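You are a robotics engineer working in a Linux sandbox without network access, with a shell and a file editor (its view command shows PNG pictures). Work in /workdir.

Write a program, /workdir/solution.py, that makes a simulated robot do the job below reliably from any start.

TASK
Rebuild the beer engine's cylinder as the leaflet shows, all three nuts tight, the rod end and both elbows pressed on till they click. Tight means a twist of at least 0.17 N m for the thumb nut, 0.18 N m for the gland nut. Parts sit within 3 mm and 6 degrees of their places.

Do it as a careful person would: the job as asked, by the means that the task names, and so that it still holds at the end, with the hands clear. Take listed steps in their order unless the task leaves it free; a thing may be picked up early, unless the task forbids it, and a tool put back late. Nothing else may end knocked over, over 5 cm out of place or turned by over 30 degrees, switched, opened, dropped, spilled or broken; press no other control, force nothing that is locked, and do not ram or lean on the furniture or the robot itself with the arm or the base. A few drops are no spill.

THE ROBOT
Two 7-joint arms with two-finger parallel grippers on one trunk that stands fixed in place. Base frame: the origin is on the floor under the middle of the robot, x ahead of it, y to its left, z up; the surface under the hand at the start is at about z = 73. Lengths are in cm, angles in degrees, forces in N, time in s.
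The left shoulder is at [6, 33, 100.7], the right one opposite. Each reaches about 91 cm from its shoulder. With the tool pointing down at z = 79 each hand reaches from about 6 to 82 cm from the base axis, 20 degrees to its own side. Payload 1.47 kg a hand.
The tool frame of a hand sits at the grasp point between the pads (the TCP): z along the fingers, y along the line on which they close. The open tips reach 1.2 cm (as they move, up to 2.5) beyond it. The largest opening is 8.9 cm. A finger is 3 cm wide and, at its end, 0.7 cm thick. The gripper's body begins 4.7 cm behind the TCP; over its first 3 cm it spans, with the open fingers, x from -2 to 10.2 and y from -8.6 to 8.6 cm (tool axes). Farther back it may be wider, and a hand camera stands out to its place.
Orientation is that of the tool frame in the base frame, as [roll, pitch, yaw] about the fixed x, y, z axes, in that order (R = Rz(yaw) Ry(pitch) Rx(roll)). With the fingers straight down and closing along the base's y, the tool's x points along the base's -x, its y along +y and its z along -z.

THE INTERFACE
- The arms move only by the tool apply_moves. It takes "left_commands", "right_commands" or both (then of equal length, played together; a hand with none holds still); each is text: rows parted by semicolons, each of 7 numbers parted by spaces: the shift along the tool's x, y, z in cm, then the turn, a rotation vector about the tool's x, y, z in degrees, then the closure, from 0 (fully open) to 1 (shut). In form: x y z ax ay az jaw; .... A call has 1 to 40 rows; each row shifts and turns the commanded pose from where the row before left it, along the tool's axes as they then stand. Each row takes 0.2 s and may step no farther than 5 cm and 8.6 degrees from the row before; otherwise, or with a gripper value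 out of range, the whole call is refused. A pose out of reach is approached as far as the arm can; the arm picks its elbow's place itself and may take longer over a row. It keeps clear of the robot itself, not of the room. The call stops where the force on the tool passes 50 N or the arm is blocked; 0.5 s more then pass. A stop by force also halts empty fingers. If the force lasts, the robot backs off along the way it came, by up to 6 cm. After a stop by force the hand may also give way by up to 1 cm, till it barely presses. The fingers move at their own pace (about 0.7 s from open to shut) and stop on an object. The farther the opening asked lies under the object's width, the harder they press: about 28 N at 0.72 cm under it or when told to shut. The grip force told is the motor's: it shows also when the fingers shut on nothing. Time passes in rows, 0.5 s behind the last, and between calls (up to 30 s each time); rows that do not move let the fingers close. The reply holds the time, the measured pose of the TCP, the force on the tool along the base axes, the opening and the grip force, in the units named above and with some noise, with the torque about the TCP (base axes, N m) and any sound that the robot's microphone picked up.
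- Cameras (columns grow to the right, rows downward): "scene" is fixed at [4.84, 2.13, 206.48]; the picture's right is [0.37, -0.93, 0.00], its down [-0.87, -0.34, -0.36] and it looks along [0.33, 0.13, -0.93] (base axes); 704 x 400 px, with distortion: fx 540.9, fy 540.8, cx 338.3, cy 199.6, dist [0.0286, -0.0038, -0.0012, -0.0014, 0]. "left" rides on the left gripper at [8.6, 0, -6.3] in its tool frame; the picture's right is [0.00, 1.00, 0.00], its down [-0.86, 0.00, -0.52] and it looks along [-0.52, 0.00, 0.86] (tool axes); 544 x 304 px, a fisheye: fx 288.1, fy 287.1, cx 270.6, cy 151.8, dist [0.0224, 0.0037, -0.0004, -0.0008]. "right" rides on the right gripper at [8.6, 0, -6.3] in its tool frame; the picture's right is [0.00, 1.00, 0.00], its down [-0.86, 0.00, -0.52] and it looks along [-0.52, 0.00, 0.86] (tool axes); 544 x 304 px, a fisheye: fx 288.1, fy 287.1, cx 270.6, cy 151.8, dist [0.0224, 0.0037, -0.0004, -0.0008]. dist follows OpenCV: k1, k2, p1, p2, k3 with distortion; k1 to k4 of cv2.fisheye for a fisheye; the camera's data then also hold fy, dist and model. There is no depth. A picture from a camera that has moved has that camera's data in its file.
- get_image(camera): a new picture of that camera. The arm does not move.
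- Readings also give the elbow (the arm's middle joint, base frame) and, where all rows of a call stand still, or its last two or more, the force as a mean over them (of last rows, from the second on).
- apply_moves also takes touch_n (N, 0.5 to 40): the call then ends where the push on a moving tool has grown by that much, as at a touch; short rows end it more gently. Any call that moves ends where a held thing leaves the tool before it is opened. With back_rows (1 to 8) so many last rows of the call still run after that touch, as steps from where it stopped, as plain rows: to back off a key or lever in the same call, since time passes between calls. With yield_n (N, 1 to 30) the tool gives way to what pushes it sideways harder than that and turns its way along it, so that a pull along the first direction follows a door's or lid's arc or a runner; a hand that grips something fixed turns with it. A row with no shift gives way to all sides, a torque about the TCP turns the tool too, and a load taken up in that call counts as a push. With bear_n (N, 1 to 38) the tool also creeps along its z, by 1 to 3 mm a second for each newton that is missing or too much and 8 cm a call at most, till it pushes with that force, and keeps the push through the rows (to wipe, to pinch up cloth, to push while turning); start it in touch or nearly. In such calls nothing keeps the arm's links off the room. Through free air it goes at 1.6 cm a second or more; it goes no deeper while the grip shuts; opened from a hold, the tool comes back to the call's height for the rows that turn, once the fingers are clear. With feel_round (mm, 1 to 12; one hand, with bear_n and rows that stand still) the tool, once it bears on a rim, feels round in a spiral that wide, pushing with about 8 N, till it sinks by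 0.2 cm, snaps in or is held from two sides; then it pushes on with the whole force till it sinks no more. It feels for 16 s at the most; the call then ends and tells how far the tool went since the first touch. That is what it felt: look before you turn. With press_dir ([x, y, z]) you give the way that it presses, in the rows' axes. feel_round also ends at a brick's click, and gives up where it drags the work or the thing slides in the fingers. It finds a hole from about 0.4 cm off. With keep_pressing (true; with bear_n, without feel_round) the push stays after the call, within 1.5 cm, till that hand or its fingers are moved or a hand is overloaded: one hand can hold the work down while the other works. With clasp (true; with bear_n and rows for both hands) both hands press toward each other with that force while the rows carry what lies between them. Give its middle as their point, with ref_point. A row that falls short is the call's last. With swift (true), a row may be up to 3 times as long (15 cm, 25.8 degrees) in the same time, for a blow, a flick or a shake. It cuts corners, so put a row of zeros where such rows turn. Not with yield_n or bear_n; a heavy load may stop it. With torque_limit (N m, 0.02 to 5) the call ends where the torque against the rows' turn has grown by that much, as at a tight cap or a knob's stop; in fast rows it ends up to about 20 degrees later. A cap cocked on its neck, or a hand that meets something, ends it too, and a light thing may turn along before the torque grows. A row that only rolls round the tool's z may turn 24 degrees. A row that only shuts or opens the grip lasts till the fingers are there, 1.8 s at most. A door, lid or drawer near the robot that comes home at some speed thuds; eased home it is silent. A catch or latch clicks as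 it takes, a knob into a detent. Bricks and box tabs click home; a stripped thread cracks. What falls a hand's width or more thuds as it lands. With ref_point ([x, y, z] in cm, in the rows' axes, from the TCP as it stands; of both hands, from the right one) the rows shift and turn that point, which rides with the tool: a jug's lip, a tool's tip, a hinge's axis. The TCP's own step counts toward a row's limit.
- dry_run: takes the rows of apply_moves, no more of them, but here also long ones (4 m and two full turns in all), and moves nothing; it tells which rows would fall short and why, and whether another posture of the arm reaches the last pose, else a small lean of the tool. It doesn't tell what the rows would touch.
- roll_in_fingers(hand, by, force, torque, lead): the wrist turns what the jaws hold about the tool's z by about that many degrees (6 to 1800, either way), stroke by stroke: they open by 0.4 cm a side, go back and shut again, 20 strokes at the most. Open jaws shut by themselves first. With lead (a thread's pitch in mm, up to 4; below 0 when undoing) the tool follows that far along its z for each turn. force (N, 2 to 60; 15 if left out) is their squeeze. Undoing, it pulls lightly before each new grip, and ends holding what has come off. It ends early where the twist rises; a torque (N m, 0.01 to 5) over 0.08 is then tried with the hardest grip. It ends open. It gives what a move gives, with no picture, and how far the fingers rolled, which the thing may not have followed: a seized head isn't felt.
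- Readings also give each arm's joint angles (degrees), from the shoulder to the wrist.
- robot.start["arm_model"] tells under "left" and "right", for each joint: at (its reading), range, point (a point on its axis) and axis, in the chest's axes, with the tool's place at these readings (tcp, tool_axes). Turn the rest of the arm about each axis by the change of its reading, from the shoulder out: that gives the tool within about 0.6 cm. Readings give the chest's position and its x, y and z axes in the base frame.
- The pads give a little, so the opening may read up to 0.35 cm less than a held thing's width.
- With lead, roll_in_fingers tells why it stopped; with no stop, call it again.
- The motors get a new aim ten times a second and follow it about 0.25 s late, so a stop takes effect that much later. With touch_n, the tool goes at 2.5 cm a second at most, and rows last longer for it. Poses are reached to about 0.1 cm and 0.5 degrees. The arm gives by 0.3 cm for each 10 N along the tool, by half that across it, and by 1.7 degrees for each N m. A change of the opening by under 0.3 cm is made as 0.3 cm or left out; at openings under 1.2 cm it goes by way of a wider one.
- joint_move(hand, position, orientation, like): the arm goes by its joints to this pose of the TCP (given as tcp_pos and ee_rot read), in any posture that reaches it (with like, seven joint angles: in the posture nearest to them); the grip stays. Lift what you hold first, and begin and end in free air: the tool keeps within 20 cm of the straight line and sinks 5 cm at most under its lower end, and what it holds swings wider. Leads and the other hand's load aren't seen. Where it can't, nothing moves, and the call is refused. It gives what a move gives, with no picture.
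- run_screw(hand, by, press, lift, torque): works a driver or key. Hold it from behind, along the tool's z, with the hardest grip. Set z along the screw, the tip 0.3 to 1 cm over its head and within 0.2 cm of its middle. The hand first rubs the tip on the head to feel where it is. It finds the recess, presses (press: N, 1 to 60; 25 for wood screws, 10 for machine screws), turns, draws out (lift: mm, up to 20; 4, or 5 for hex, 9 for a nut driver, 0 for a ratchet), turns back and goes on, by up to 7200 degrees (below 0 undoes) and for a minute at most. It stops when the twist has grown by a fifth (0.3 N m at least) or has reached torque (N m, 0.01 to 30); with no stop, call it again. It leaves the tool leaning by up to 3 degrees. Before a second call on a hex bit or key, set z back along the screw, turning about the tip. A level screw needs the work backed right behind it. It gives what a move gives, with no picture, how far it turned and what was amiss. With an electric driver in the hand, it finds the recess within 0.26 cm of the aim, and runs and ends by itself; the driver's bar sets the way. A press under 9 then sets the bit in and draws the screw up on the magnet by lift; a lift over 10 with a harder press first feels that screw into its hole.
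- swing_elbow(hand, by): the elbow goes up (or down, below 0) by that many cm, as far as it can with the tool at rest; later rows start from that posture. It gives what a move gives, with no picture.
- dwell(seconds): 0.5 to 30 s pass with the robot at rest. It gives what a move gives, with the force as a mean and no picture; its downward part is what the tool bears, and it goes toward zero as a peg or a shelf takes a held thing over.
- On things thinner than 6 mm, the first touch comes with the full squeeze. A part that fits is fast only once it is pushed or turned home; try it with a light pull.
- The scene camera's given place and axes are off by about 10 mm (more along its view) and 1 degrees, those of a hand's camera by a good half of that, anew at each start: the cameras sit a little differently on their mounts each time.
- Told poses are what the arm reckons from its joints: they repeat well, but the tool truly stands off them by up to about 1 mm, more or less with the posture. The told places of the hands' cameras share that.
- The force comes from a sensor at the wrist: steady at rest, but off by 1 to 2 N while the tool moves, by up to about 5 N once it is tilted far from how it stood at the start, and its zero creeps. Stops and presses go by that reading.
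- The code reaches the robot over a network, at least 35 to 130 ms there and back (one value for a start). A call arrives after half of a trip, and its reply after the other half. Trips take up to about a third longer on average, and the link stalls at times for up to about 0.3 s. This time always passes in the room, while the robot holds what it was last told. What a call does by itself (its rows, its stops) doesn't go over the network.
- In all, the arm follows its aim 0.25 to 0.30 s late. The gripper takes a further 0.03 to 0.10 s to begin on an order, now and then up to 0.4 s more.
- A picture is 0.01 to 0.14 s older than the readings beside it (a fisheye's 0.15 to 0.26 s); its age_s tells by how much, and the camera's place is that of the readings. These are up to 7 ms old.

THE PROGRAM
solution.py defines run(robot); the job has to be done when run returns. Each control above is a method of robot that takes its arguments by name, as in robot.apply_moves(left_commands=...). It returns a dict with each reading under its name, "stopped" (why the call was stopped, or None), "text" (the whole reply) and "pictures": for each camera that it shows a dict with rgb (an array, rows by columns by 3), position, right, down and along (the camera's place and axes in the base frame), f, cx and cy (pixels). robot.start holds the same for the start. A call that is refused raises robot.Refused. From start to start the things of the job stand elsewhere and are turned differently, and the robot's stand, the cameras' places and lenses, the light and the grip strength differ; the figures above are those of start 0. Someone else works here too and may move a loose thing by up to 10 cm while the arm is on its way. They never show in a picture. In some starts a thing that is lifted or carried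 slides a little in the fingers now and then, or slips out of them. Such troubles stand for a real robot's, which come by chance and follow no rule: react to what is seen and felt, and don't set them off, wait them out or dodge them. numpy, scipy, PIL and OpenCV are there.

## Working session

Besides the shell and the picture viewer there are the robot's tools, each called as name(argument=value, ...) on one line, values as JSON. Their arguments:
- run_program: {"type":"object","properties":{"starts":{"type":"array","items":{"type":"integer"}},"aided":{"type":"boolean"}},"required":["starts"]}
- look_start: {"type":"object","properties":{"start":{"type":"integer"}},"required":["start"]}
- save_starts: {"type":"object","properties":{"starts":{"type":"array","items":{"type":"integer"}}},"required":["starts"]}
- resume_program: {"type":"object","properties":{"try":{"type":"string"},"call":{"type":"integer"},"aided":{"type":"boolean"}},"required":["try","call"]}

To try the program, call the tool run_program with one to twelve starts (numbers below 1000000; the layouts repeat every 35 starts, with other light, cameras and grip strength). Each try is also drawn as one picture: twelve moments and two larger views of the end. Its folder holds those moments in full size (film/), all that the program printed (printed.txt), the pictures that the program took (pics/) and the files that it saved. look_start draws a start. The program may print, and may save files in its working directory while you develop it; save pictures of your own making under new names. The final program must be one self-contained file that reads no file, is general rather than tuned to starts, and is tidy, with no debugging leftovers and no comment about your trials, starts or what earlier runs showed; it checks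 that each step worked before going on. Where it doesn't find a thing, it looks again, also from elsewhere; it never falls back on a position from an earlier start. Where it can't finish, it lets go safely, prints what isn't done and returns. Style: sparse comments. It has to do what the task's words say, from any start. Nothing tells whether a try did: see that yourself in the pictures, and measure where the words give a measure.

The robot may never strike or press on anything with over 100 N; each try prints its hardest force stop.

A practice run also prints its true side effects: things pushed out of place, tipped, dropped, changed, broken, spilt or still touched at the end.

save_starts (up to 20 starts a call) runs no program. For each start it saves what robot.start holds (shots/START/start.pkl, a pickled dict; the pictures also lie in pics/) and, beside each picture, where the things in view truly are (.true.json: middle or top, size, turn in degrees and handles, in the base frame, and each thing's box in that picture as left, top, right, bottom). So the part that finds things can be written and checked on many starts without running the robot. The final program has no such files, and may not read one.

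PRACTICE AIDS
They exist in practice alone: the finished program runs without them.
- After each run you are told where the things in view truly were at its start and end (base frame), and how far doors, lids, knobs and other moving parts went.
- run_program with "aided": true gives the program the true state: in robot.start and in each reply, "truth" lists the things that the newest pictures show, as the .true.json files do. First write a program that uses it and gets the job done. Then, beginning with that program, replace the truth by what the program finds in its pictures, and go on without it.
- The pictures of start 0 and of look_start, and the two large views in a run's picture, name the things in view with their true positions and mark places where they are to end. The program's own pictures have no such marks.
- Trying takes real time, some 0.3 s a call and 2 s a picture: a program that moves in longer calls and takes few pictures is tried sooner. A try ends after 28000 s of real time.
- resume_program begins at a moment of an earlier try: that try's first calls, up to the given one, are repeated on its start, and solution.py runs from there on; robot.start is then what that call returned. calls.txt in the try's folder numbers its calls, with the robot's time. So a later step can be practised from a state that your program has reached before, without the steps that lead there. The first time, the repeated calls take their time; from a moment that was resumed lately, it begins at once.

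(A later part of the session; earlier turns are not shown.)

```bash
cd /workdir && cat src/f_find.py
```

```text
# ---------------------------------------------------------------- finding things

def tones(shot):
    """Red over green, blue over green and brightness, as logarithms and relative to the bench."""
    if not hasattr(shot, "tones"):
        L = np.log(shot.smooth + 12)
        u, v, g = L[..., 0] - L[..., 1], L[..., 2] - L[..., 1], L[..., 1]
        bench = (u < 0.04) & (u > -0.3) & (v < -0.17) & (v > -0.55) & (g > 3.8)
        if bench.sum() < 500:
            bench = np.ones_like(bench)
        for _ in range(2):
            middle = [np.median(a[bench]) for a in (u, v, g)]
            bench = (abs(u - middle[0]) < 0.08) & (abs(v - middle[1]) < 0.12) & (g > 3.8) | (bench & (bench.sum() < 500))
        shot.tones = np.dstack([u - middle[0], v - middle[1], g - middle[2]]).astype(np.float32)
    return shot.tones


def glassy(shot):
    """The picture with its faint bluish tinges brought out."""
    u, v, g = np.moveaxis(tones(shot), -1, 0)
    image = np.dstack([500 * v, 300 * (v - u), 220 * g])
    return np.maximum(image + 100 - cv2.GaussianBlur(image, (0, 0), 8), 0)


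def ramp(x, low, high):
    return np.clip((x - low) / (high - low), 0, 1)


def foreign(t):
    """Near 1 where the tones are not the bench's, lit or shaded."""
    u, v, g = np.moveaxis(t, -1, 0)
    shade = ramp(-g, 0.1, 1.0)
    return np.max([ramp(u - 0.1 * shade, 0.05, 0.13), ramp(v - 0.1 * shade, 0.09, 0.2), ramp(-v, 0.2, 0.35)], axis=0)


def tint(t, colour):
    """Near 1 where the tones are those of the colour."""
    u, v, g = np.moveaxis(t, -1, 0)
    plain = ramp(u + v, 0.08, 0.2) * ramp(-abs(u - 0.1), -0.2, -0.12) * ramp(-v, -0.45, -0.33)
    return {
        "purple": lambda: ramp(u, 0.08, 0.25) * ramp(v, 0.22, 0.42),
        "blue": lambda: ramp(v - u, 0.2, 0.6) * ramp(-u, -0.08, 0.03),
        "red": lambda: ramp(u, 0.2, 0.55) * ramp(v + 0.18 * u, -0.08, 0.04) * ramp(-v, -0.35, -0.2),
        "orange": lambda: ramp(u, 0.12, 0.3) * ramp(-v - 0.1 * u, -0.02, 0.08) * ramp(u + v, -0.1, 0.05),
        "yellow": lambda: ramp(-v, 0.1, 0.35) * ramp(-v - u, -0.05, 0.1),
        "brass": lambda: np.maximum(tint(t, "yellow"), 0.8 * tint(t, "white")),
        "white": lambda: plain * ramp(g, -0.45, -0.05),
        "black": lambda: plain * ramp(-g, 0, 0.4),
        "steel": lambda: plain,
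        "glass": lambda: ramp(v - u, 0, 0.1) * ramp(-v, -0.35, -0.2) * ramp(-g, -0.15, 0.05),
        "bench": lambda: ramp(-u, -0.1, -0.05) * ramp(-abs(v), -0.2, -0.1) * ramp(g, -1.6, -1.2),
    }[colour]()


LOOKS = {
    "top end": ("white", 1.3), "piston": ("white", 2.2), "inlet elbow": ("blue", 0.9), "outlet elbow": ("red", 0.9),
    "rod seal": ("purple", 0.8), "piston flap": ("orange", 0.7), "barrel seal": ("black", 0.5),
    "thumb nut": ("black", 1.3), "gland nut": ("brass", 1.8), "inlet valve": ("yellow", 1.7),
    "rod end": ("steel", 0.9), "barrel": ("glass", 4),
}


class Plan:
    """A level grid of places, in the axes of the given frame."""

    def __init__(self, origin, xs, ys, cell):
        self.origin, self.cell = origin, cell
        X, Y = np.meshgrid(np.arange(*xs, cell), np.arange(*ys, cell), indexing="ij")
        self.P = carry(origin, np.stack([X, Y, 0 * X], -1))

    def view(self, shot, image, height):
        uv = shot.pixel(self.P + height * UP)
        return sample(image, uv), shot.sees(uv).astype(np.float32)

    def blend(self, shots, colour, height, farthest=70):
        """How much of the colour the shots agree on at that height, and where they see anything."""
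        total, weights = 0, 0
        for s in shots:
            values, seen = self.view(s, colour(tones(s)) if callable(colour) else tint(tones(s), colour), height)
            far = np.linalg.norm(self.P - s.place()[:3, 3], axis=-1)
            weight = seen * (far < farthest) * (30 / np.maximum(far, 25)) ** 3
            total, weights = total + values * weight, weights + weight
        return (total / (weights + 1e-6)).astype(np.float32), (weights > 0).astype(np.float32)

    def drape(self, things):
        """Lifts the places onto the level faces of the things."""
        self.P[..., 2] = BENCH
        for thing in things:
            P = carry(inv(thing.pose), self.P)
            for box in (s for s in thing.solids if isinstance(s, Box)):
                over = ((P[..., :2] > box.low[:2]) & (P[..., :2] < box.high[:2])).all(-1)
                self.P[over, 2] = np.maximum(self.P[over, 2], thing.pose[2, 3] + box.high[2])

    def patch(self, reach):
        ticks = np.arange(-int(reach / self.cell), int(reach / self.cell) + 1) * self.cell
        return np.meshgrid(ticks, ticks, indexing="ij")


def mean_under(values, seen, mask):
    mask = (mask / mask.sum()).astype(np.float32)
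    cover = cv2.filter2D(seen, -1, mask, borderType=cv2.BORDER_CONSTANT)
    return cv2.filter2D(values * seen, -1, mask, borderType=cv2.BORDER_CONSTANT) / np.maximum(cover, 1e-3), cover


def peaks(score, count, spacing):
    score, found = score.copy(), []
    for _ in range(count):
        i, j = np.unravel_index(score.argmax(), score.shape)
        found.append((float(score[i, j]), i, j))
        score[max(i - spacing, 0):i + spacing + 1, max(j - spacing, 0):j + spacing + 1] = -9
    return found


def level_fit(shots, solids, pose, spread=(2, 2, 0.05, 5), reaches=(5, 4, 3, 2, 2, 1.5), **how):
    """Fits place and yaw of a body that keeps its tilt."""
    def posed(x):
        return nudged(pose, np.r_[x[:3], 0, 0, x[3]])

    sights = [Sight(s, solids, lambda x, back=inv(s.place()): back @ posed(x), **how) for s in shots]
    fit = Fit(sights, np.zeros(4), spread, reaches)
    fit.pose = posed(fit.x)
    return fit


def spot_bottom_end(shots):
    """Rough pose of the bottom end: its plate and the wooden block before it stand out from the bench."""
    plan = Plan(shift(z=BENCH), (10, 110), (-90, 90), 0.6)
    views = [plan.view(s, foreign(tones(s)), 1.5) for s in shots]
    seen = sum(w for _, w in views)
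    values = sum(v * w for v, w in views) / np.maximum(seen, 1)
    seen = np.minimum(seen, 1)
    X, Y = plan.patch(28)
    guesses = []
    for yaw in range(-90, 91, 6):
        x, y, _ = np.moveaxis(carry(spin(z=-yaw), np.stack([X, Y, 0 * X], -1)), -1, 0)
        plate = np.maximum(abs(x + 1.2) - 7.5, abs(y) - 7.9)
        block = np.maximum(abs(x + 20) - 2.25, abs(y) - 8)
        terms = [(1, plate < -0.6), (-1, (plate > 1.2) & (plate < 3.5)), (0.6, block < -0.4), (-0.6, (block > 1) & (block < 3))]
        score = 0
        for weight, mask in terms:
            mean, cover = mean_under(values, seen, mask)
            score = score + weight * (0.5 + (mean - 0.5) * ramp(cover, 0.1, 0.6))
        top, i, j = peaks(score, 1, 1)[0]
        guesses.append((top, frame(plan.P[i, j]) @ spin(z=yaw)))
    guesses.sort(key=lambda g: -g[0])
    fits = [level_fit([s], BOTTOM_END, pose, (2, 2, 0.5, 5), (9, 8, 7, 6, 5, 4, 3, 2, 2, 1.5))
            for _, pose in guesses[:3] for s in shots]
    return max(fits, key=lambda f: f.share * min(f.count, 300))


def spot_leaflet(shots, base):
    """The leaflet is the wide white sheet that stands behind the bottom end."""
    plan = Plan(base, (0, 55), (-60, 50), 0.6)
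    values, seen = plan.blend(shots, "white", 0.3, 90)
    X, Y = plan.patch(30)
    guesses = []
    for yaw in range(-30, 31, 3):
        x, y, _ = np.moveaxis(carry(spin(z=-yaw), np.stack([X, Y, 0 * X], -1)), -1, 0)
        sheet = (x > 0.3) & (x < 3) & (abs(y) < 21)
        before = (x > -3) & (x < -0.6) & (abs(y) < 21)
        beside = (abs(x) < 2.5) & (abs(y) > 23.5) & (abs(y) < 28)
        white, cover = mean_under(values, seen, sheet)
        score = white * cover - mean_under(values, seen, before)[0] - 0.5 * mean_under(values, seen, beside)[0]
        top, i, j = peaks(score, 1, 1)[0]
        guesses.append((top, frame(plan.P[i, j], base[:3, :3]) @ spin(z=yaw) @ spin(y=LEAFLET_LEAN)))
    return level_fit(shots, LEAFLET, max(guesses, key=lambda g: g[0])[1], (2, 2, 0.05, 3), (14, 10, 8, 6, 4, 3, 2))


TUMBLES = {"inlet valve": (65, 110.5, 180), "barrel": (90,), "piston": (94.7,), "thumb nut": (90, 180),
           "rod seal": (90,), "gland nut": (90, 180), "rod end": (0,)}


def rests(thing, step=15, tumbled=False):
    """The ways in which a part lies on the bench as a rule, or after a fall."""
    if tumbled:
        turns = [spin(y=tilt) @ spin(z=180) for tilt in TUMBLES.get(thing.name, ())]
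    elif thing.name.endswith("elbow"):
        turns = [spin(y=90) @ spin(z=side * 102) for side in (1, -1)]
    elif thing.name == "rod end":
        turns = [spin(y=97) @ spin(z=180)]
    else:
        turns = [np.eye(4)]
    poses = []
    for T in turns:
        balls, middle = thing.balls(T), carry(T, thing.core.mean(0) if tumbled else thing.middle)
        T = shift(-middle[0], -middle[1], -(balls[:, 2] - balls[:, 3]).min()) @ T
        poses += [spin(z=yaw) @ T for yaw in range(0, 360, 360 if thing.round and abs(T[2, 2]) > 0.9 else step)]
    return poses


def free_fit(shots, thing, pose, spread=(0.3, 0.1, 3, 10), reaches=(4, 3, 2, 2, 1.5), screens=()):
    """Fits a part's pose; spread is that of its place, height, tilt and heading."""
    middle = carry(pose, thing.middle)

    def posed(x):
        return frame(middle + x[:3], turn(x[3:])) @ frame(-middle) @ pose

    sights = [Sight(s, thing.solids, lambda x, back=inv(s.place()): back @ posed(x), screens, thing.name == "barrel")
              for s in shots]
    for s in sights if thing.name == "barrel" else ():
        s.image = glassy(s.shot)
    place, height, tilt, head = spread
    upright = thing.round and abs(pose[2, 2]) > 0.9
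    fit = Fit(sights, np.zeros(6), (place, place, height, tilt, tilt, 0 if upright else head), reaches)
    fit.pose = posed(fit.x)
    return fit


def best_views(shots, P, count):
    """The nearest shots that show the points."""
    shots = [s for s in shots if s.sees(s.pixel(P)).mean() > 0.85]
    return sorted(shots, key=lambda s: norm(s.place()[:3, 3] - P.mean(0)))[:count]


def colour_match(shots, thing, pose):
    P = carry(pose, thing.core)
    shares = []
    for s in shots:
        uv = s.pixel(P)
        uv = uv[s.sees(uv)]
        if len(uv):
            shares.append(tint(sample(tones(s), uv[:, None]), LOOKS[thing.name][0]).mean())
    return float(np.mean(shares)) if shares else 0.0


def judged_fit(shots, thing, pose, spread, **how):
    fit = free_fit(shots, thing, pose, spread, **how)
    fit.merit = fit.share * math.sqrt(0.1 + colour_match(shots, thing, fit.pose))
    return fit


def tumbled_fit(shots, thing, pose):
    """Tries a small part in every attitude near its place, for one that leans on something or has fallen over."""
    chance = np.random.default_rng(1)
    maps = [np.maximum(tint(tones(s), LOOKS[thing.name][0]), 0.6 * s.blind).astype(np.float32) for s in shots]
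    middle = thing.core.mean(0)
    skin = thing.skin[::1 + len(thing.skin) // 70, :3] - middle
    R = Rotation.random(1500, random_state=1).as_matrix()
    p = carry(pose, middle) + chance.normal(0, 0.15, (1500, 3))
    for spread in (14, 9, 5, 0):
        P = p[:, None] + 0.94 * skin @ R.transpose(0, 2, 1)
        score = np.mean([sample(m, s.pixel(P)).mean(1) for s, m in zip(shots, maps)], 0)
        order = np.argsort(0.2 * np.maximum(BENCH - P[..., 2].min(1), 0) - score)
        keep = []
        for k in order[:400]:
            axes = [2] if thing.round else [0, 2]
            if len(keep) < 30 and all(abs(R[k][:, axes] - R[n][:, axes]).max() > 0.3 for n in keep):
                keep.append(k)
        best = [frame(p[k], R[k]) @ frame(-middle) for k in keep[:6]]
        wobble = chance.normal(0, 1, (len(keep), 30, 6)) * spread * (np.arange(30) > 0)[:, None]
        R = Rotation.from_rotvec(wobble[..., :3].reshape(-1, 3), degrees=True).as_matrix() @ np.repeat(R[keep], 30, 0)
        p = np.repeat(p[keep], 30, 0) + 0.015 * wobble[..., 3:].reshape(-1, 3)
    return max((judged_fit(shots, thing, T, (0.3, 0.3, 12, 12)) for T in best), key=lambda f: f.merit)


def glass_map(shots, plan):
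    """High where the barrel stands: it tinges what lies behind it blue, and its upper rim most of all."""
    def ridges(t):
        blue = np.ascontiguousarray(t[..., 1])
        return ramp(cv2.morphologyEx(blue, cv2.MORPH_TOPHAT, np.ones((11, 11), np.uint8)), 0.015, 0.08)

    r = np.hypot(*plan.patch(4.5))
    terms = [(2, ridges, 11.3, (r > 2.1) & (r < 2.65), (r > 2.9) & (r < 3.6))]
    terms += [(1, lambda t: tint(t, "glass"), height, r < 2.4, (r > 3.3) & (r < 4.4)) for height in (1.5, 6)]
    score = 0
    for weight, response, height, inside, around in terms:
        values, seen = plan.blend(shots, response, height)
        mean, cover = mean_under(values, seen, inside)
        score = score + weight * (mean - mean_under(values, seen, around)[0]) * (cover > 0.6)
    return score / 3


def overlap(thing, pose, others):
    """How much of the part would lie inside the others."""
    P = carry(pose, thing.core)
    inside = np.zeros(len(P), bool)
    for other in others:
        if other.pose is not None and norm(other.centre - P.mean(0)) < 22:
            inside |= depth_in(other.solids, carry(inv(other.pose), P)) < 0.25
    return inside.mean()


def likeness(shots, plan, thing, poses, tumbled):
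    """For each of the rests, how well the part's colour fills its outline at each place of the plan."""
    colour, height = LOOKS[thing.name]
    if colour == "glass" and not tumbled:
        return [glass_map(shots, plan)]
    colour, blends, scores = "steel" if tumbled and thing.name == "piston" else colour, {}, []
    X, Y = plan.patch(max(4.5, np.hypot(*thing.balls(poses[0])[:, :2].T).max() + 1.5))
    for T in poses:
        if tumbled:
            height = round(carry(T, thing.core)[:, 2].mean() + 0.2, 1)
        if height not in blends:
            blends[height] = plan.blend(shots, colour, height)
        levels = np.arange(0.3, 2 * height, 0.5) if tumbled else [height - 0.15]
        depth = np.min([depth_in(thing.solids, carry(inv(T), np.stack([X, Y, 0 * X + z], -1))) for z in levels], 0)
        inside, cover = mean_under(*blends[height], depth < 0)
        around, _ = mean_under(*blends[height], (depth > 0.35) & (depth < 1.0))
        scores.append((inside - around) * (cover > 0.6))
    return scores


def sighting(shots, plan, allowed, thing, others, tumbled=False):
    """The best fit of a part anywhere on the plan: first by its colour and outline, then by its edges."""
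    small = thing.skin[:, 2].max() < 4
    poses = rests(thing, 15 if small or not tumbled else 5, tumbled)
    if not poses:
        return None
    scores, fits, spots = np.array(likeness(shots, plan, thing, poses, tumbled)) * allowed, [], []
    spread = (0.4, 0.25, 7, 12) if small else (0.5, 0.03, 0.3, 6)
    for top, i, j in peaks(scores.max(0), 25, int(1.5 / plan.cell)):
        if top < 0.06 or len(spots) > 4 or (spots and top < 0.55 * spots[0]):
            break
        i0, j0 = max(i - 3, 0), max(j - 3, 0)
        near = scores[:, i0:i + 4, j0:j + 4]
        for rank, k in enumerate(np.argsort(-near.max((1, 2)))[:12 if tumbled else 4]):
            di, dj = np.unravel_index(near[k].argmax(), near[k].shape)
            pose = frame(plan.P[i0 + di, j0 + dj], plan.origin[:3, :3]) @ poses[k]
            views = best_views(shots, carry(pose, thing.core) * (1, 1, 0) + (plan.P[i, j, 2] + LOOKS[thing.name][1]) * UP, 5)
            if not views or overlap(thing, pose, others) > 0.45:
                break
            fit = judged_fit(views, thing, pose, spread, reaches=(5, 4, 3, 2, 2, 1.5))
            if overlap(thing, fit.pose, others) < 0.45:
                fits.append((fit, views))
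                spots += [top] * (rank == 0)
        if fits and max(f.share for f, _ in fits) > 0.72:
            break
    if not fits:
        return None
    fit, views = max(fits, key=lambda f: f[0].merit)
    if (small or thing.name == "top end") and fit.share < 0.62:
        other = tumbled_fit(views, thing, fit.pose)
        return other if other.merit > fit.merit + 0.04 else fit
    return fit


def bench_top(shots, plan):
    """Which places of the plan lie on the bench."""
    values, seen = plan.blend(shots, "bench", 0, 90)
    green = cv2.morphologyEx((values > 0.6).astype(np.uint8), cv2.MORPH_OPEN, np.ones((15, 15), np.uint8))
    _, labels, stats, _ = cv2.connectedComponentsWithStats(green)
    hull = cv2.convexHull(cv2.findNonZero((labels == 1 + stats[1:, cv2.CC_STAT_AREA].argmax()).astype(np.uint8)))
    return cv2.fillConvexPoly(np.zeros_like(green), hull, 1)
```

```bash
cd /workdir && cat src/g_cell.py src/h_grips.py src/i_plan.py
```

```text
# ---------------------------------------------------------------- the workplace

def calibrate(shots, pose):
    """Fits the mount of a hand's camera together with the bottom end's pose as that hand finds it."""
    def posed(x):
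        return nudged(pose, np.r_[x[6:9], 0, 0, x[9]])

    mount = shots[0].mount
    x, told = np.r_[mount, 0, 0, 0, 0], np.zeros(10)
    spread = [0.6, 0.6, 1, 0.6, 0.6, 0.6, 2, 2, 0.04, 3]
    sights = [Sight(s, BOTTOM_END, lambda x, s=s: inv(s.place(x[:6])) @ posed(x)) for s in shots]
    for s in sights:
        alone = level_fit([s.shot], BOTTOM_END, pose, (2, 2, 1, 3), (14, 12, 10, 8, 7, 6, 5, 4, 3, 2, 2, 1.5))
        s.outline(x)
        s.target = s.shot.pixel(carry(alone.pose, s.P))
        s.weight = np.full(len(s.P), float(alone.share > 0.45 and alone.count > 120))
    x = Fit(sights, x, spread, (6, 4), told, matched=True).x
    sights += [Sight(s, BLOCK, lambda x, s=s: inv(s.place(x[:6])) @ posed(x) @ shift(BLOCK_X)) for s in shots]
    x = Fit(sights, x, spread, (5, 4, 3, 2), told).x
    sights += [Sight(s, FINGER_EDGES, lambda x, s=s: inv(s.place(x[:6])) @ s.tool, clear=True, masked=False)
               for s in shots]
    fit = Fit(sights, x, spread, (5, 4, 3, 2, 2, 1.5, 1.5), told)
    mount[:] = fit.x[:6]
    for s in shots:
        s.mask_fingers()
    fit.pose = posed(fit.x)
    return fit


class Cell:
    def __init__(self, robot):
        self.robot, self.reply = robot, robot.start
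        chest = frame(self.reply["chest position"], np.array(self.reply["chest axes"], float).T)
        self.hands = [Hand(self, name, robot.start["arm_model"][name], chest) for name in HANDS]
        self.workers, self.clicks = [], 0
        self.chance = np.random.default_rng(0)
        self.floor = BENCH + 24
        self.plan = self.top = None
        self.base, self.block = Thing("bottom end", BOTTOM_END), Thing("block", BLOCK)
        self.leaflet, self.tower = Thing("leaflet", LEAFLET, gap=1.0), Thing("finished cylinder", TOWER)
        self.parts = [Thing(name) for name in LOOKS for _ in range(1 + (name in ("barrel seal", "thumb nut")))]
        self.things = [self.base, self.block, self.leaflet] + self.parts + [self.tower]

    def call(self, name, **arguments):
        reply = getattr(self.robot, name)(**arguments)
        if "left_tcp_pos" in reply:
            self.reply = reply
        heard = reply["text"].partition("heard:")[2].partition("\n")[0]
        self.clicks += "click" in heard or "snap" in heard
        return reply

    def balls(self, skip=()):
        return np.vstack([np.zeros((0, 4))] + [t.balls() for t in self.things if t.pose is not None and t not in skip])

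    def headroom(self):
        """The height of the TCP that clears the tall parts while they are loose, wherever they stand."""
        return BENCH + max([p.skin[:, 2].max() + 4 for p in self.parts if p.loose and p.pose is not None] + [0])

    def overview(self):
        return Shot(self.call("get_image", camera="scene")["pictures"]["scene"], np.zeros(6))

    def find_bottom_end(self):
        pictures = self.robot.start["pictures"]
        shots = [Shot(pictures["scene"], np.zeros(6))] + [Shot(pictures[h.name], h.mount, h.pose) for h in self.hands]
        fit = spot_bottom_end(shots)
        if fit.share < 0.5:
            for hand in self.hands:
                hand.park()
            fit = spot_bottom_end([self.overview()] + [hand.shoot() for hand in self.hands])
        if fit.share < 0.4:
            raise Trouble("the bottom end is not to be seen")
        self.base.pose = frame((*fit.pose[:2, 3], BENCH), fit.pose[:3, :3])

    def look_down(self, hand, target, yaw, pitch=0):
        """A picture of the target from above the tallest things, taken as nearly as asked."""
        yaw = heading(target - hand.chain.shoulder) + hand.side * yaw
        yaws = yaw + np.arange(-45, 46, 15)
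        views = hand.viewpoints(target, (30, 33, 36, 40, 44), yaws, np.arange(-10, 51, 10))
        views = [v for v in views if v[1][2, 3] > BENCH + 28]
        views.sort(key=lambda v: v[0][0] / 3 + abs(v[0][1] - yaw) / 12 + abs(v[0][2] - pitch) / 10 - 2 * v[2])
        for _, pose, _ in views[:3]:
            if hand.plan(pose) is not None:
                hand.travel(pose)
                return [hand.shoot()]
        return []

    def survey(self):
        self.find_bottom_end()
        self.workers = [h for h in self.hands if apart(frame(h.chain.shoulder), self.base.pose) < 80]
        shots = []
        for hand in self.workers:
            hand.other.park()
            mine = []
            for yaw, pitch in ((45, 0), (90, 20), (135, 0), (180, 20), (225, 10), (270, 20)):
                mine += self.look_down(hand, self.base.pose[:3, 3] + 4 * UP, yaw, pitch)
            for x, y, yaw in ((-14, -18, 180), (10, -18, 90), (10, 28, 90), (-14, 28, 180), (-12, 24, 45), (-12, -16, 45)):
                target = carry(self.base.pose, (x, y, 0))
                if self.nearest(target) is hand:
                    mine += self.look_down(hand, target, yaw, 15)
            if len(mine) < 3:
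                raise Trouble(f"the {hand.name} hand cannot look at the bench")
            hand.base = self.base.pose = calibrate(mine, self.base.pose).pose
            shots += mine
        self.leaflet.pose = spot_leaflet(shots, self.base.pose).pose
        self.block.pose = level_fit(shots, BLOCK, self.base.pose @ shift(BLOCK_X), (0.5, 0.5, 0.02, 1)).pose
        self.plan = Plan(self.base.pose, (-36, 34), (-42, 58), 0.2)
        self.top = bench_top(shots, self.plan)
        self.identify(self.parts, shots)

    def nearest(self, target):
        return min(self.workers, key=lambda h: norm(h.chain.shoulder[:2] - target[:2]))

    def identify(self, parts, shots, near=None, fallen=False):
        """Finds the parts in the shots; those that do not show are left without a pose."""
        allowed = cv2.dilate(self.top, np.ones((11, 11), np.uint8))
        if near is not None:
            allowed = allowed * (np.linalg.norm(self.plan.P[..., :2] - near[:2], axis=-1) < 18)
        for part in parts:
            part.pose = None
        self.plan.drape([self.base, self.block] + [p for p in self.parts if not p.loose] if fallen else [])
        for part in parts:
            for s in shots:
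                s.mask_fingers()
                if part.name != "barrel":
                    s.mask_sheet(self.leaflet.pose, (-21.6, -0.3), (21.6, 30.5))
            others = [t for t in self.things if t is not part and t is not self.leaflet]
            fits = [sighting(shots, self.plan, allowed, part, others, tumbled) for tumbled in {False, fallen}]
            fit = max(filter(None, fits), key=lambda f: f.merit, default=None)
            part.lost = fit is None or fit.merit < part.faint * (1.1 if near is None else 1.4)
            if not part.lost:
                part.pose = fit.pose
        tall = [p for p in self.parts if p.pose is None and p.name in ("piston", "barrel")]
        self.floor = BENCH + (24 if tall else 5 if any(p.pose is None for p in self.parts) else 0)

    def seek(self, parts):
        """Looks for parts round where they were, then all over the bench."""
        if not parts:
            return
        wide = [carry(self.base.pose, (x, y, 0)) for y in (-20, 8, 36) for x in (-14, 12)]
        last = parts[0].centre if len(parts) == 1 and parts[0].pose is not None else None
        shots, aside = [], self.chance.uniform(-30, 30)
        for near, targets, yaws in ((last, [last], (60, 150, 240)), (None, wide, (110, 220))):
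            if not parts or targets[0] is None:
                continue
            self.floor = max(self.floor, BENCH + 24 * any(p.name in ("piston", "barrel") for p in parts))
            for target in targets:
                hand = self.nearest(target)
                hand.other.park()
                for yaw in yaws:
                    shots += self.look_down(hand, np.r_[target[:2], BENCH], yaw + aside, 15)
            if shots:
                self.identify(parts, shots, near, fallen=True)
                parts = [p for p in parts if p.lost]
        if parts:
            raise Trouble("not found: " + ", ".join(p.name for p in parts))


# ---------------------------------------------------------------- ways to hold the parts

class Grip:
    """The tool's pose in a part's frame: the pads close on point, with pad = (x, distance from the tips) on it."""

    def __init__(self, width, point, yaw=0.0, pitch=0.0, pad=(0.0, 0.0), cost=0.0, play=1.1):
        R = (tool_pose((0, 0, 0), yaw) @ spin(y=pitch))[:3, :3]
        self.pose = frame(point - R @ (pad[0], 0, tip_reach(width) - pad[1]), R)
        self.width, self.gap, self.slack = width, width + play, max(width + 0.6, 1.25)
        self.pitch, self.cost = pitch, cost

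    def low(self, pose):
        """The height of the fingers' lowest corner when the part has this pose."""
        T = pose @ self.pose
        return carry(T, (0, 0, tip_reach(self.width)))[2] - 1.5 * abs(T[2, 0])


def tip_grip(width, low, pitch, yaw=0.0, cost=0.0):
    """A grip of something low, with the fingers' lowest corner at that height."""
    corner = -np.clip(pitch / 15, -1, 1) * (0.9 if abs(pitch) < 55 else 0.6)
    point = (low + (1.5 - abs(corner)) * math.sin(math.radians(abs(pitch)))) * UP
    return Grip(width, point, yaw, pitch, (corner, 0), cost + abs(pitch) / 45 + 0.15 * (pitch < 0))


def wall_grip(side, pitch):
    """A pinch of a barrel seal's wall, one finger inside it; pitched, only the pads' corners reach down."""
    if pitch == 0:
        return Grip(0.95, np.array([0, 2.46 * side, 0.15]))
    return Grip(0.56, np.array([0, 2.66 * side, 0.12]), 0, pitch, (-1.45, 0), pitch / 45, 1.2)


def lying_grips(part, pose, cramped=False):
    """Grips across and along a part that rests in this pose; cramped adds narrow, shallow and off-centre ones."""
    balls, found, pose = skin(part.solids, 0.15), [], part.variants(pose)[0]
    lying = abs(pose[2, 2]) < 0.6
    for yaw in (0, 180, 90, 270) if lying or not part.round else (0,):
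        level = spin(z=-yaw - heading(pose[:3, 2 * lying])) @ frame(R=pose[:3, :3])
        P, r = carry(level, balls[:, :3]), balls[:, 3]
        sides = [side * P[:, 1] + r for side in (1, -1)]
        faces = [P[reach > reach.max() - 0.06] for reach in sides]
        touch = np.mean([face.mean(0) for face in faces], 0)
        long = max(min(np.ptp(face[:, 0]) for face in faces) / 2 - 0.45, 0)
        width, ground = sides[0].max() + sides[1].max(), (P[:, 2] - r).min()
        slides = (0.9 + long) * np.array([0, 0.5, -0.5, 1, -1])
        ways = [(0.12, 0, 1.1)] + [(lift, slide, 0.55) for lift in (0.12, 0.4, 0.64) for slide in slides if cramped]
        for pitch, (lift, slide, play) in product(LEANS, ways) if width < 7 else ():
            slope, sense, height = math.tan(math.radians(abs(pitch))), np.sign(pitch), touch[2] - ground - lift
            aside = min(1.5, height * (1 / slope - slope) / 2)
            if slide:
                aside = np.clip(aside + slide, 0.3 - height * slope - long, min(2.6, (height - 0.25) / slope) + long)
            corner = np.array([touch[0] + sense * aside, (sides[0].max() - sides[1].max()) / 2, ground + lift])
            cost = abs(pitch) / 90 + 0.5 * (yaw % 180 > 0) + 1.5 * (lift - 0.12) + abs(slide) / (2 + 2 * long) + 1.1 - play
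            grip = Grip(width, corner, 0, pitch, (-1.5 * sense, 0), cost, play)
            grip.pose = inv(level) @ grip.pose
            grip.pitch = between(grip.pose[:3, 2], -UP)
            own = part.balls(inv(grip.pose))
            if height > 0.1 and (body_depth(own[:, :3], width) - own[:, 3]).min() > 0.1:
                found.append(grip)
    return found


def elbow_grips():
    """Lying, an elbow is held between spout and back, clear of its stem; standing, by the sides of its body."""
    found = []
    for side in (1, -1):
        up = turn((0, 0, 78 * side))[:, 0]
        for pitch in (55, 62, 70, 78, -25, -32, -40, -48):
            corner = 0.755 * side * np.cross(UP, up) - 0.78 * up + (0.72 + 3 * math.sin(math.radians(abs(pitch)))) * UP
            found.append(Grip(3.29, corner, heading(up) + 180 * (pitch < 0), pitch, (1.5 * np.sign(pitch), 0),
                              0.3 * (pitch < 0) + max(pitch - 62, 0) / 30))
        for pitch in (63, 70):
            found.append(tip_grip(3.29, 1.25, pitch, 101 * side, 1.0))
            found[-1].pose[:3, 3] += turn((0, 0, 11 * side)) @ (-0.755, 0, 0)
    standing = (0, 10, -10, 20, -20, 30, -30, -34, -38, -42, 40, 50, 60, 66, 72)
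    return found + [tip_grip(1.78, 1.3, pitch, yaw) for yaw in (0, 180) for pitch in standing]


def rod_end_grips(part):
    lying = [grip for grip in lying_grips(part, rests(part)[0]) if grip.width < 2 and grip.pitch < 90]
    for grip in lying:
        grip.cost = abs(grip.pitch - 50) / 60
    return lying + [tip_grip(1.88, 0.25, pitch) for pitch in PITCHES]


PITCHES = (0, 10, -10, 20, -20, 30, 40, 50)
LEANS = (1, 12, -12, 25, -25, 35, -35, -41, 45, 50, 55, 63)
WAISTS = {"inlet valve": (1.42, 1.8), "piston flap": (3.38, 0.12), "thumb nut": (2.43, 0.6),
          "rod seal": (1.76, 0.4), "gland nut": (3.36, 0.8)}
SQUEEZES = {"piston flap": 0.4, "rod seal": 0.45}


def grips(part):
    name = part.name
    if name in WAISTS:
        return [tip_grip(*WAISTS[name], pitch) for pitch in PITCHES]
    if name == "barrel seal":
        return [wall_grip(side, pitch) for side in (1, -1) for pitch in (0, 30, 40, 50, 58)]
    if name == "barrel":
        return [Grip(5.38, 9.7 * UP, 0, p, (0, 1.3), abs(p) / 60, 1.6) for p in PITCHES + (-30, -40)]
    if name == "piston":
        return [Grip(1.0, z * UP, 0, p, (0, 2), abs(p) / 60 + (z - 16.8) / 2, 2.5)
                for z in (16.8, 19) for p in PITCHES + (-30, -40, 65)]
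    if name == "top end":
        return [tip_grip(2.56, 2.6 - min(abs(pitch), 20) / 40, pitch, yaw, 0.4 * abs(math.sin(math.radians(yaw))))
                for yaw in range(0, 360, 30) for pitch in (0, 15, 30, 45)]
    return rod_end_grips(part) if name == "rod end" else elbow_grips()


class Seat:
    """Where a part goes, in the bottom end's frame.

    catches: heights above the seat at which the part meets an edge that it has to pass.
    release, rise: the heights above the seat at which it is let go and from which it is lowered.
    host: the thing that takes it, if not the bottom end. force: how hard it may be pushed past the last edge.
    """

    def __init__(self, poses, catches=(), release=0.0, rise=None, host=None, force=0, rolls=(0,), allows=None):
        self.poses, self.catches, self.release, self.host, self.force = poses, catches, release, host, force
        self.rolls, self.allows = rolls, allows or (lambda grip: True)
        self.worth = np.zeros(len(poses))
        self.rise = rise or max([release, *catches]) + 0.7


class Move:
    """A hand, a grip, the tool's pose for taking a part, and the part's pose on its seat."""

    def __init__(self, score, hand, grip, take, seat, end):
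        self.score, self.hand, self.grip, self.take, self.seat, self.end = score, hand, grip, take, seat, end


# ---------------------------------------------------------------- choosing hand, grip and way

HOVER, CLOSE = 7.0, 3.7
BARRED = -99.0
DROPS = {"thumb nut": (0, 0.6), "gland nut": (0, 0.6), "rod seal": (0.6, 1.3), "inlet valve": (0.3,)}


class Planner(Cell):
    def rate(self, hand, ways, opening, balls):
        """Scores ways (lists of tool poses) by the arm's ease and by the room round the hand."""
        ways = np.array(ways)
        scores = np.full(len(ways), BARRED)
        tips = ways[..., 2, 3] + ways[..., 2, 2] * tip_reach(opening)
        lowest = (tips - 1.5 * abs(ways[..., 2, 0]) - opening / 2 * abs(ways[..., 2, 1])).min(1)
        near = balls[(np.linalg.norm(balls[:, :2] - ways[0, 0, :2, 3], axis=1) < 28) | (balls[:, 2] > BENCH + 8)]
        near = np.vstack([near, hand.other.column()])
        fair = (lowest > BENCH - 0.1) & (ways[:, 0, 2, 2] < 0.1)
        for T in hand.missed:
            fair &= (abs(ways - T)[..., :3, :] @ (1, 1, 1, 0.15)).sum(-1).min(1) > 1.2
        tried = np.flatnonzero(fair)
        tried = tried[hand.clearance(ways[tried, 0], opening, near) > 0.08]
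        if not len(tried):
            return scores
        q, short = hand.chain.solve(ways[tried].reshape(-1, 4, 4))
        eases = hand.chain.ease(q, short).reshape(len(tried), -1).min(1)
        for i, ease, postures in zip(tried, eases, q.reshape(len(tried), -1, 7)):
            if ease > 0 and np.ptp(postures[:, 6]) < 200:
                room = hand.clearance(ways[i], opening, near, postures).min()
                if room > 0.08:
                    scores[i] = min(ease, 1) + 1.2 * min(room, 0.8) + 0.1 * min(room, 2) - abs(postures[0, 6]) / 1000
        return scores

    def takes(self, hand, part, grip, poses):
        """For each pose of the part, the score of taking it with this grip and the tool's best pose."""
        tools = np.array([part.variants(pose) for pose in poses]) @ grip.pose
        ways = [[T, T @ shift(z=-2), T @ shift(z=-4.5), T @ shift(z=-HOVER), above(T, 3)] for T in tools.reshape(-1, 4, 4)]
        scores = self.rate(hand, ways, grip.gap, self.balls([part])).reshape(len(poses), -1)
        return scores.max(1), tools[np.arange(len(poses)), scores.argmax(1)]

    def seats(self, hand, part, grip, seat):
        """The score of seating the part with this grip, and the best of the seat's poses."""
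        if not seat.allows(grip):
            return BARRED, None
        options = [(T, worth) for pose, worth in zip(seat.poses, seat.worth) if worth > BARRED / 2
                   for T in part.variants(pose)]
        heights = np.linspace(seat.release, seat.rise + 1, 2 + int((seat.rise - seat.release) / 2.5))
        ways = []
        for T, _ in options:
            T = hand.base @ T
            way = [above(T @ spin(z=roll) @ grip.pose, seat.release) for roll in seat.rolls]
            ways.append(way + [above(T @ grip.pose, z) for z in heights] + [way[0] @ shift(z=-HOVER)])
        scores = self.rate(hand, ways, grip.slack, self.balls([part])) + [worth for _, worth in options]
        return scores.max(), options[scores.argmax()][0]

    def choose(self, part, seat, more=()):
        """The best single move that brings the part to the seat."""
        best = None
        for grip in sorted([*grips(part), *more], key=lambda g: g.cost):
            if best is not None and best.score > 4.3 + seat.worth.max() - grip.cost:
                break
            for hand in self.workers if seat.allows(grip) else ():
                taking, take = self.takes(hand, part, grip, [part.pose])
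                if taking[0] > BARRED / 2:
                    seating, end = self.seats(hand, part, grip, seat)
                    score = taking[0] + seating - grip.cost
                    if score > (BARRED / 2 if best is None else best.score):
                        best = Move(score, hand, grip, take[0], seat, end)
        return best

    def ends(self, part, seat, among=None):
        """The hands and grips that can seat the part, with their scores."""
        found = [(hand, grip, self.seats(hand, part, grip, seat)[0] - grip.cost)
                 for grip in (grips(part) if among is None else among) for hand in self.workers]
        return [f for f in found if f[2] > BARRED / 2]

    def stopover(self, part, seat, ends):
        """The seat, with each of its poses worth what the best move onward from it scores."""
        seat.worth = np.full(len(seat.poses), BARRED)
        for hand, grip, score in ends:
            seat.worth = np.maximum(seat.worth, self.takes(hand, part, grip, [hand.base @ T for T in seat.poses])[0] + score)
        return seat if seat.worth.max() > BARRED / 2 else None

    def holes(self, part):
        """The holes of the wooden block in which a part with a stem can stand to be gripped anew."""
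        block = inv(self.base.pose) @ self.block.pose
        if part.name == "inlet valve":
            return Seat([block @ shift(z=BLOCK_TOP - 1.35)], release=1.9, host=self.block)
        poses = [block @ shift(0, y, BLOCK_TOP - STEM) @ spin(z=yaw)
                 for y in ((0,) if part.name == "inlet elbow" else (-6, 6)) for yaw in range(0, 360, 15)]
        return Seat(poses, [STEM], release=0.6, host=self.block)

    def free_spots(self, part, count=4):
        """Empty places on the bench, in the bottom end's frame, that the arms reach with ease."""
        P = self.plan.P[::10, ::10].reshape(-1, 3) * (1, 1, 0)
        inside = cv2.distanceTransform(np.pad(self.top, 1), cv2.DIST_L2, 3)[1:-1, 1:-1][::10, ::10].ravel() * self.plan.cell
        balls = self.balls([part])[::3]
        room = cdist(P[:, :2], balls[:, :2]).min(1) - np.hypot(*part.skin[:, :2].T).max()
        far = np.array([np.linalg.norm(P[:, :2] - h.chain.shoulder[:2], axis=1) for h in self.workers])
        local = carry(inv(self.base.pose), P)
        score = np.minimum(room, 10) + np.minimum(inside, 10) / 2 - abs(far - 50).min(0) / 3 - np.maximum(far - 66, 0).max(0) / 2
        if part.pose is not None:
            score -= np.linalg.norm(P[:, :2] - part.centre[:2], axis=1) / 10
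        score[(room < 3.5) | (inside < 3 + np.hypot(*part.skin[:, :2].T).max()) | (local[:, 0] > 12)] = BARRED
        spots = []
        while len(spots) < count and score.max() > BARRED:
            spots.append(shift(*local[score.argmax(), :2]))
            score[np.linalg.norm(P - P[score.argmax()], axis=1) < 12] = BARRED
        return spots

    @staticmethod
    def bench_seat(poses, drop):
        def allows(grip):
            return any((T @ grip.pose)[2, 2] < -0.3 and grip.low(T) + drop > 0 for T in (poses[0], poses[-1]))

        return Seat(poses, release=drop, allows=allows)

    def stands(self, part, ends):
        """Places where a part can be put down the usual way up so that one of the ends can go on."""
        fallen = abs(part.tilt - between(rests(part)[0][:3, 2], UP)) > 25
        seats = (self.bench_seat([spot @ T for T in rests(part, 30)], drop) for spot in self.free_spots(part)
                 for drop in (DROPS.get(part.name, (0,)) if fallen else (0,)))
        if fallen and part.name == "inlet valve":
            seats = [self.holes(part)]
        return filter(None, (self.stopover(part, seat, ends) for seat in seats))

    def move_aside(self, part, ends):
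        more = lying_grips(part, part.pose, True) if part.tilt > 20 else ()
        return next(filter(None, (self.choose(part, seat, more) for seat in self.stands(part, ends))), None)

    def move_halfway(self, part, ends):
        """A move that lays a fallen part on its side so that the next one can stand it up."""
        more, others = lying_grips(part, part.pose, True), self.balls([part])[::3, :3]
        for tilt in (tilt for tilt in TUMBLES.get(part.name, ()) if 20 < tilt < 160):
            sides = [T for T in rests(part, 30, True) if abs(between(T[:3, 2], UP) - tilt) < 1]
            ways, onward = sorted(lying_grips(part, sides[0], True), key=lambda g: (g.low(np.eye(4)) < -0.45, g.cost)), []
            for seat in islice(self.stands(part, ends), 2):
                onward += self.ends(part, seat, [g for g in ways if g.pitch < 80 and seat.allows(g)][:20])
            for spot in self.free_spots(part):
                poses = [spot @ T for T in sides if cdist(part.balls(self.base.pose @ spot @ T)[::3, :3], others).min() > 2]
                side = poses and self.stopover(part, self.bench_seat(poses, DROPS.get(part.name, (0,))[-1]), onward)
                move = side and self.choose(part, side, more)
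                if move:
                    return move
        return None

    def next_move(self, part, seat):
        """The move to the seat, or else to a place from which the seat can be reached."""
        if part.name.endswith("elbow") and part.pose[2, 2] < 0.9:
            seat = self.stopover(part, self.holes(part), self.ends(part, seat))
        if part.tilt > 120:
            part.flip()
        move = seat and self.choose(part, seat)
        ends = self.ends(part, seat) if seat and not move else []
        for way in (self.move_aside, self.move_aside, self.move_halfway) if ends else ():
            move = way(part, ends)
            if move:
                break
            if 60 < part.tilt < 120:
                part.flip()
        if not move:
            raise Trouble(f"no grip for the {part.name}")
        return move

    def in_the_way(self, part):
        """Whether the part lies on a flat one, or could hardly be taken once the cylinder stands."""
        for flat in self.parts:
            if flat is not part and flat.name in ("barrel seal", "piston flap") and part.centre[2] > flat.centre[2]:
                if cdist(part.balls()[:, :2], flat.pose[None, :2, 3]).min() < flat.solids[0].outline[0, 1] - 0.1:
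                    return True
        if part.name in ("inlet valve", "barrel", "piston"):
            return False
        self.tower.pose = self.base.pose
        more = lying_grips(part, part.pose) if abs(part.pose[2, 2]) < 0.6 else []
        handy = any(self.takes(hand, part, grip, [part.pose])[0][0] > 0.9 for grip in grips(part) + more for hand in self.workers)
        self.tower.pose = None
        return not handy
```

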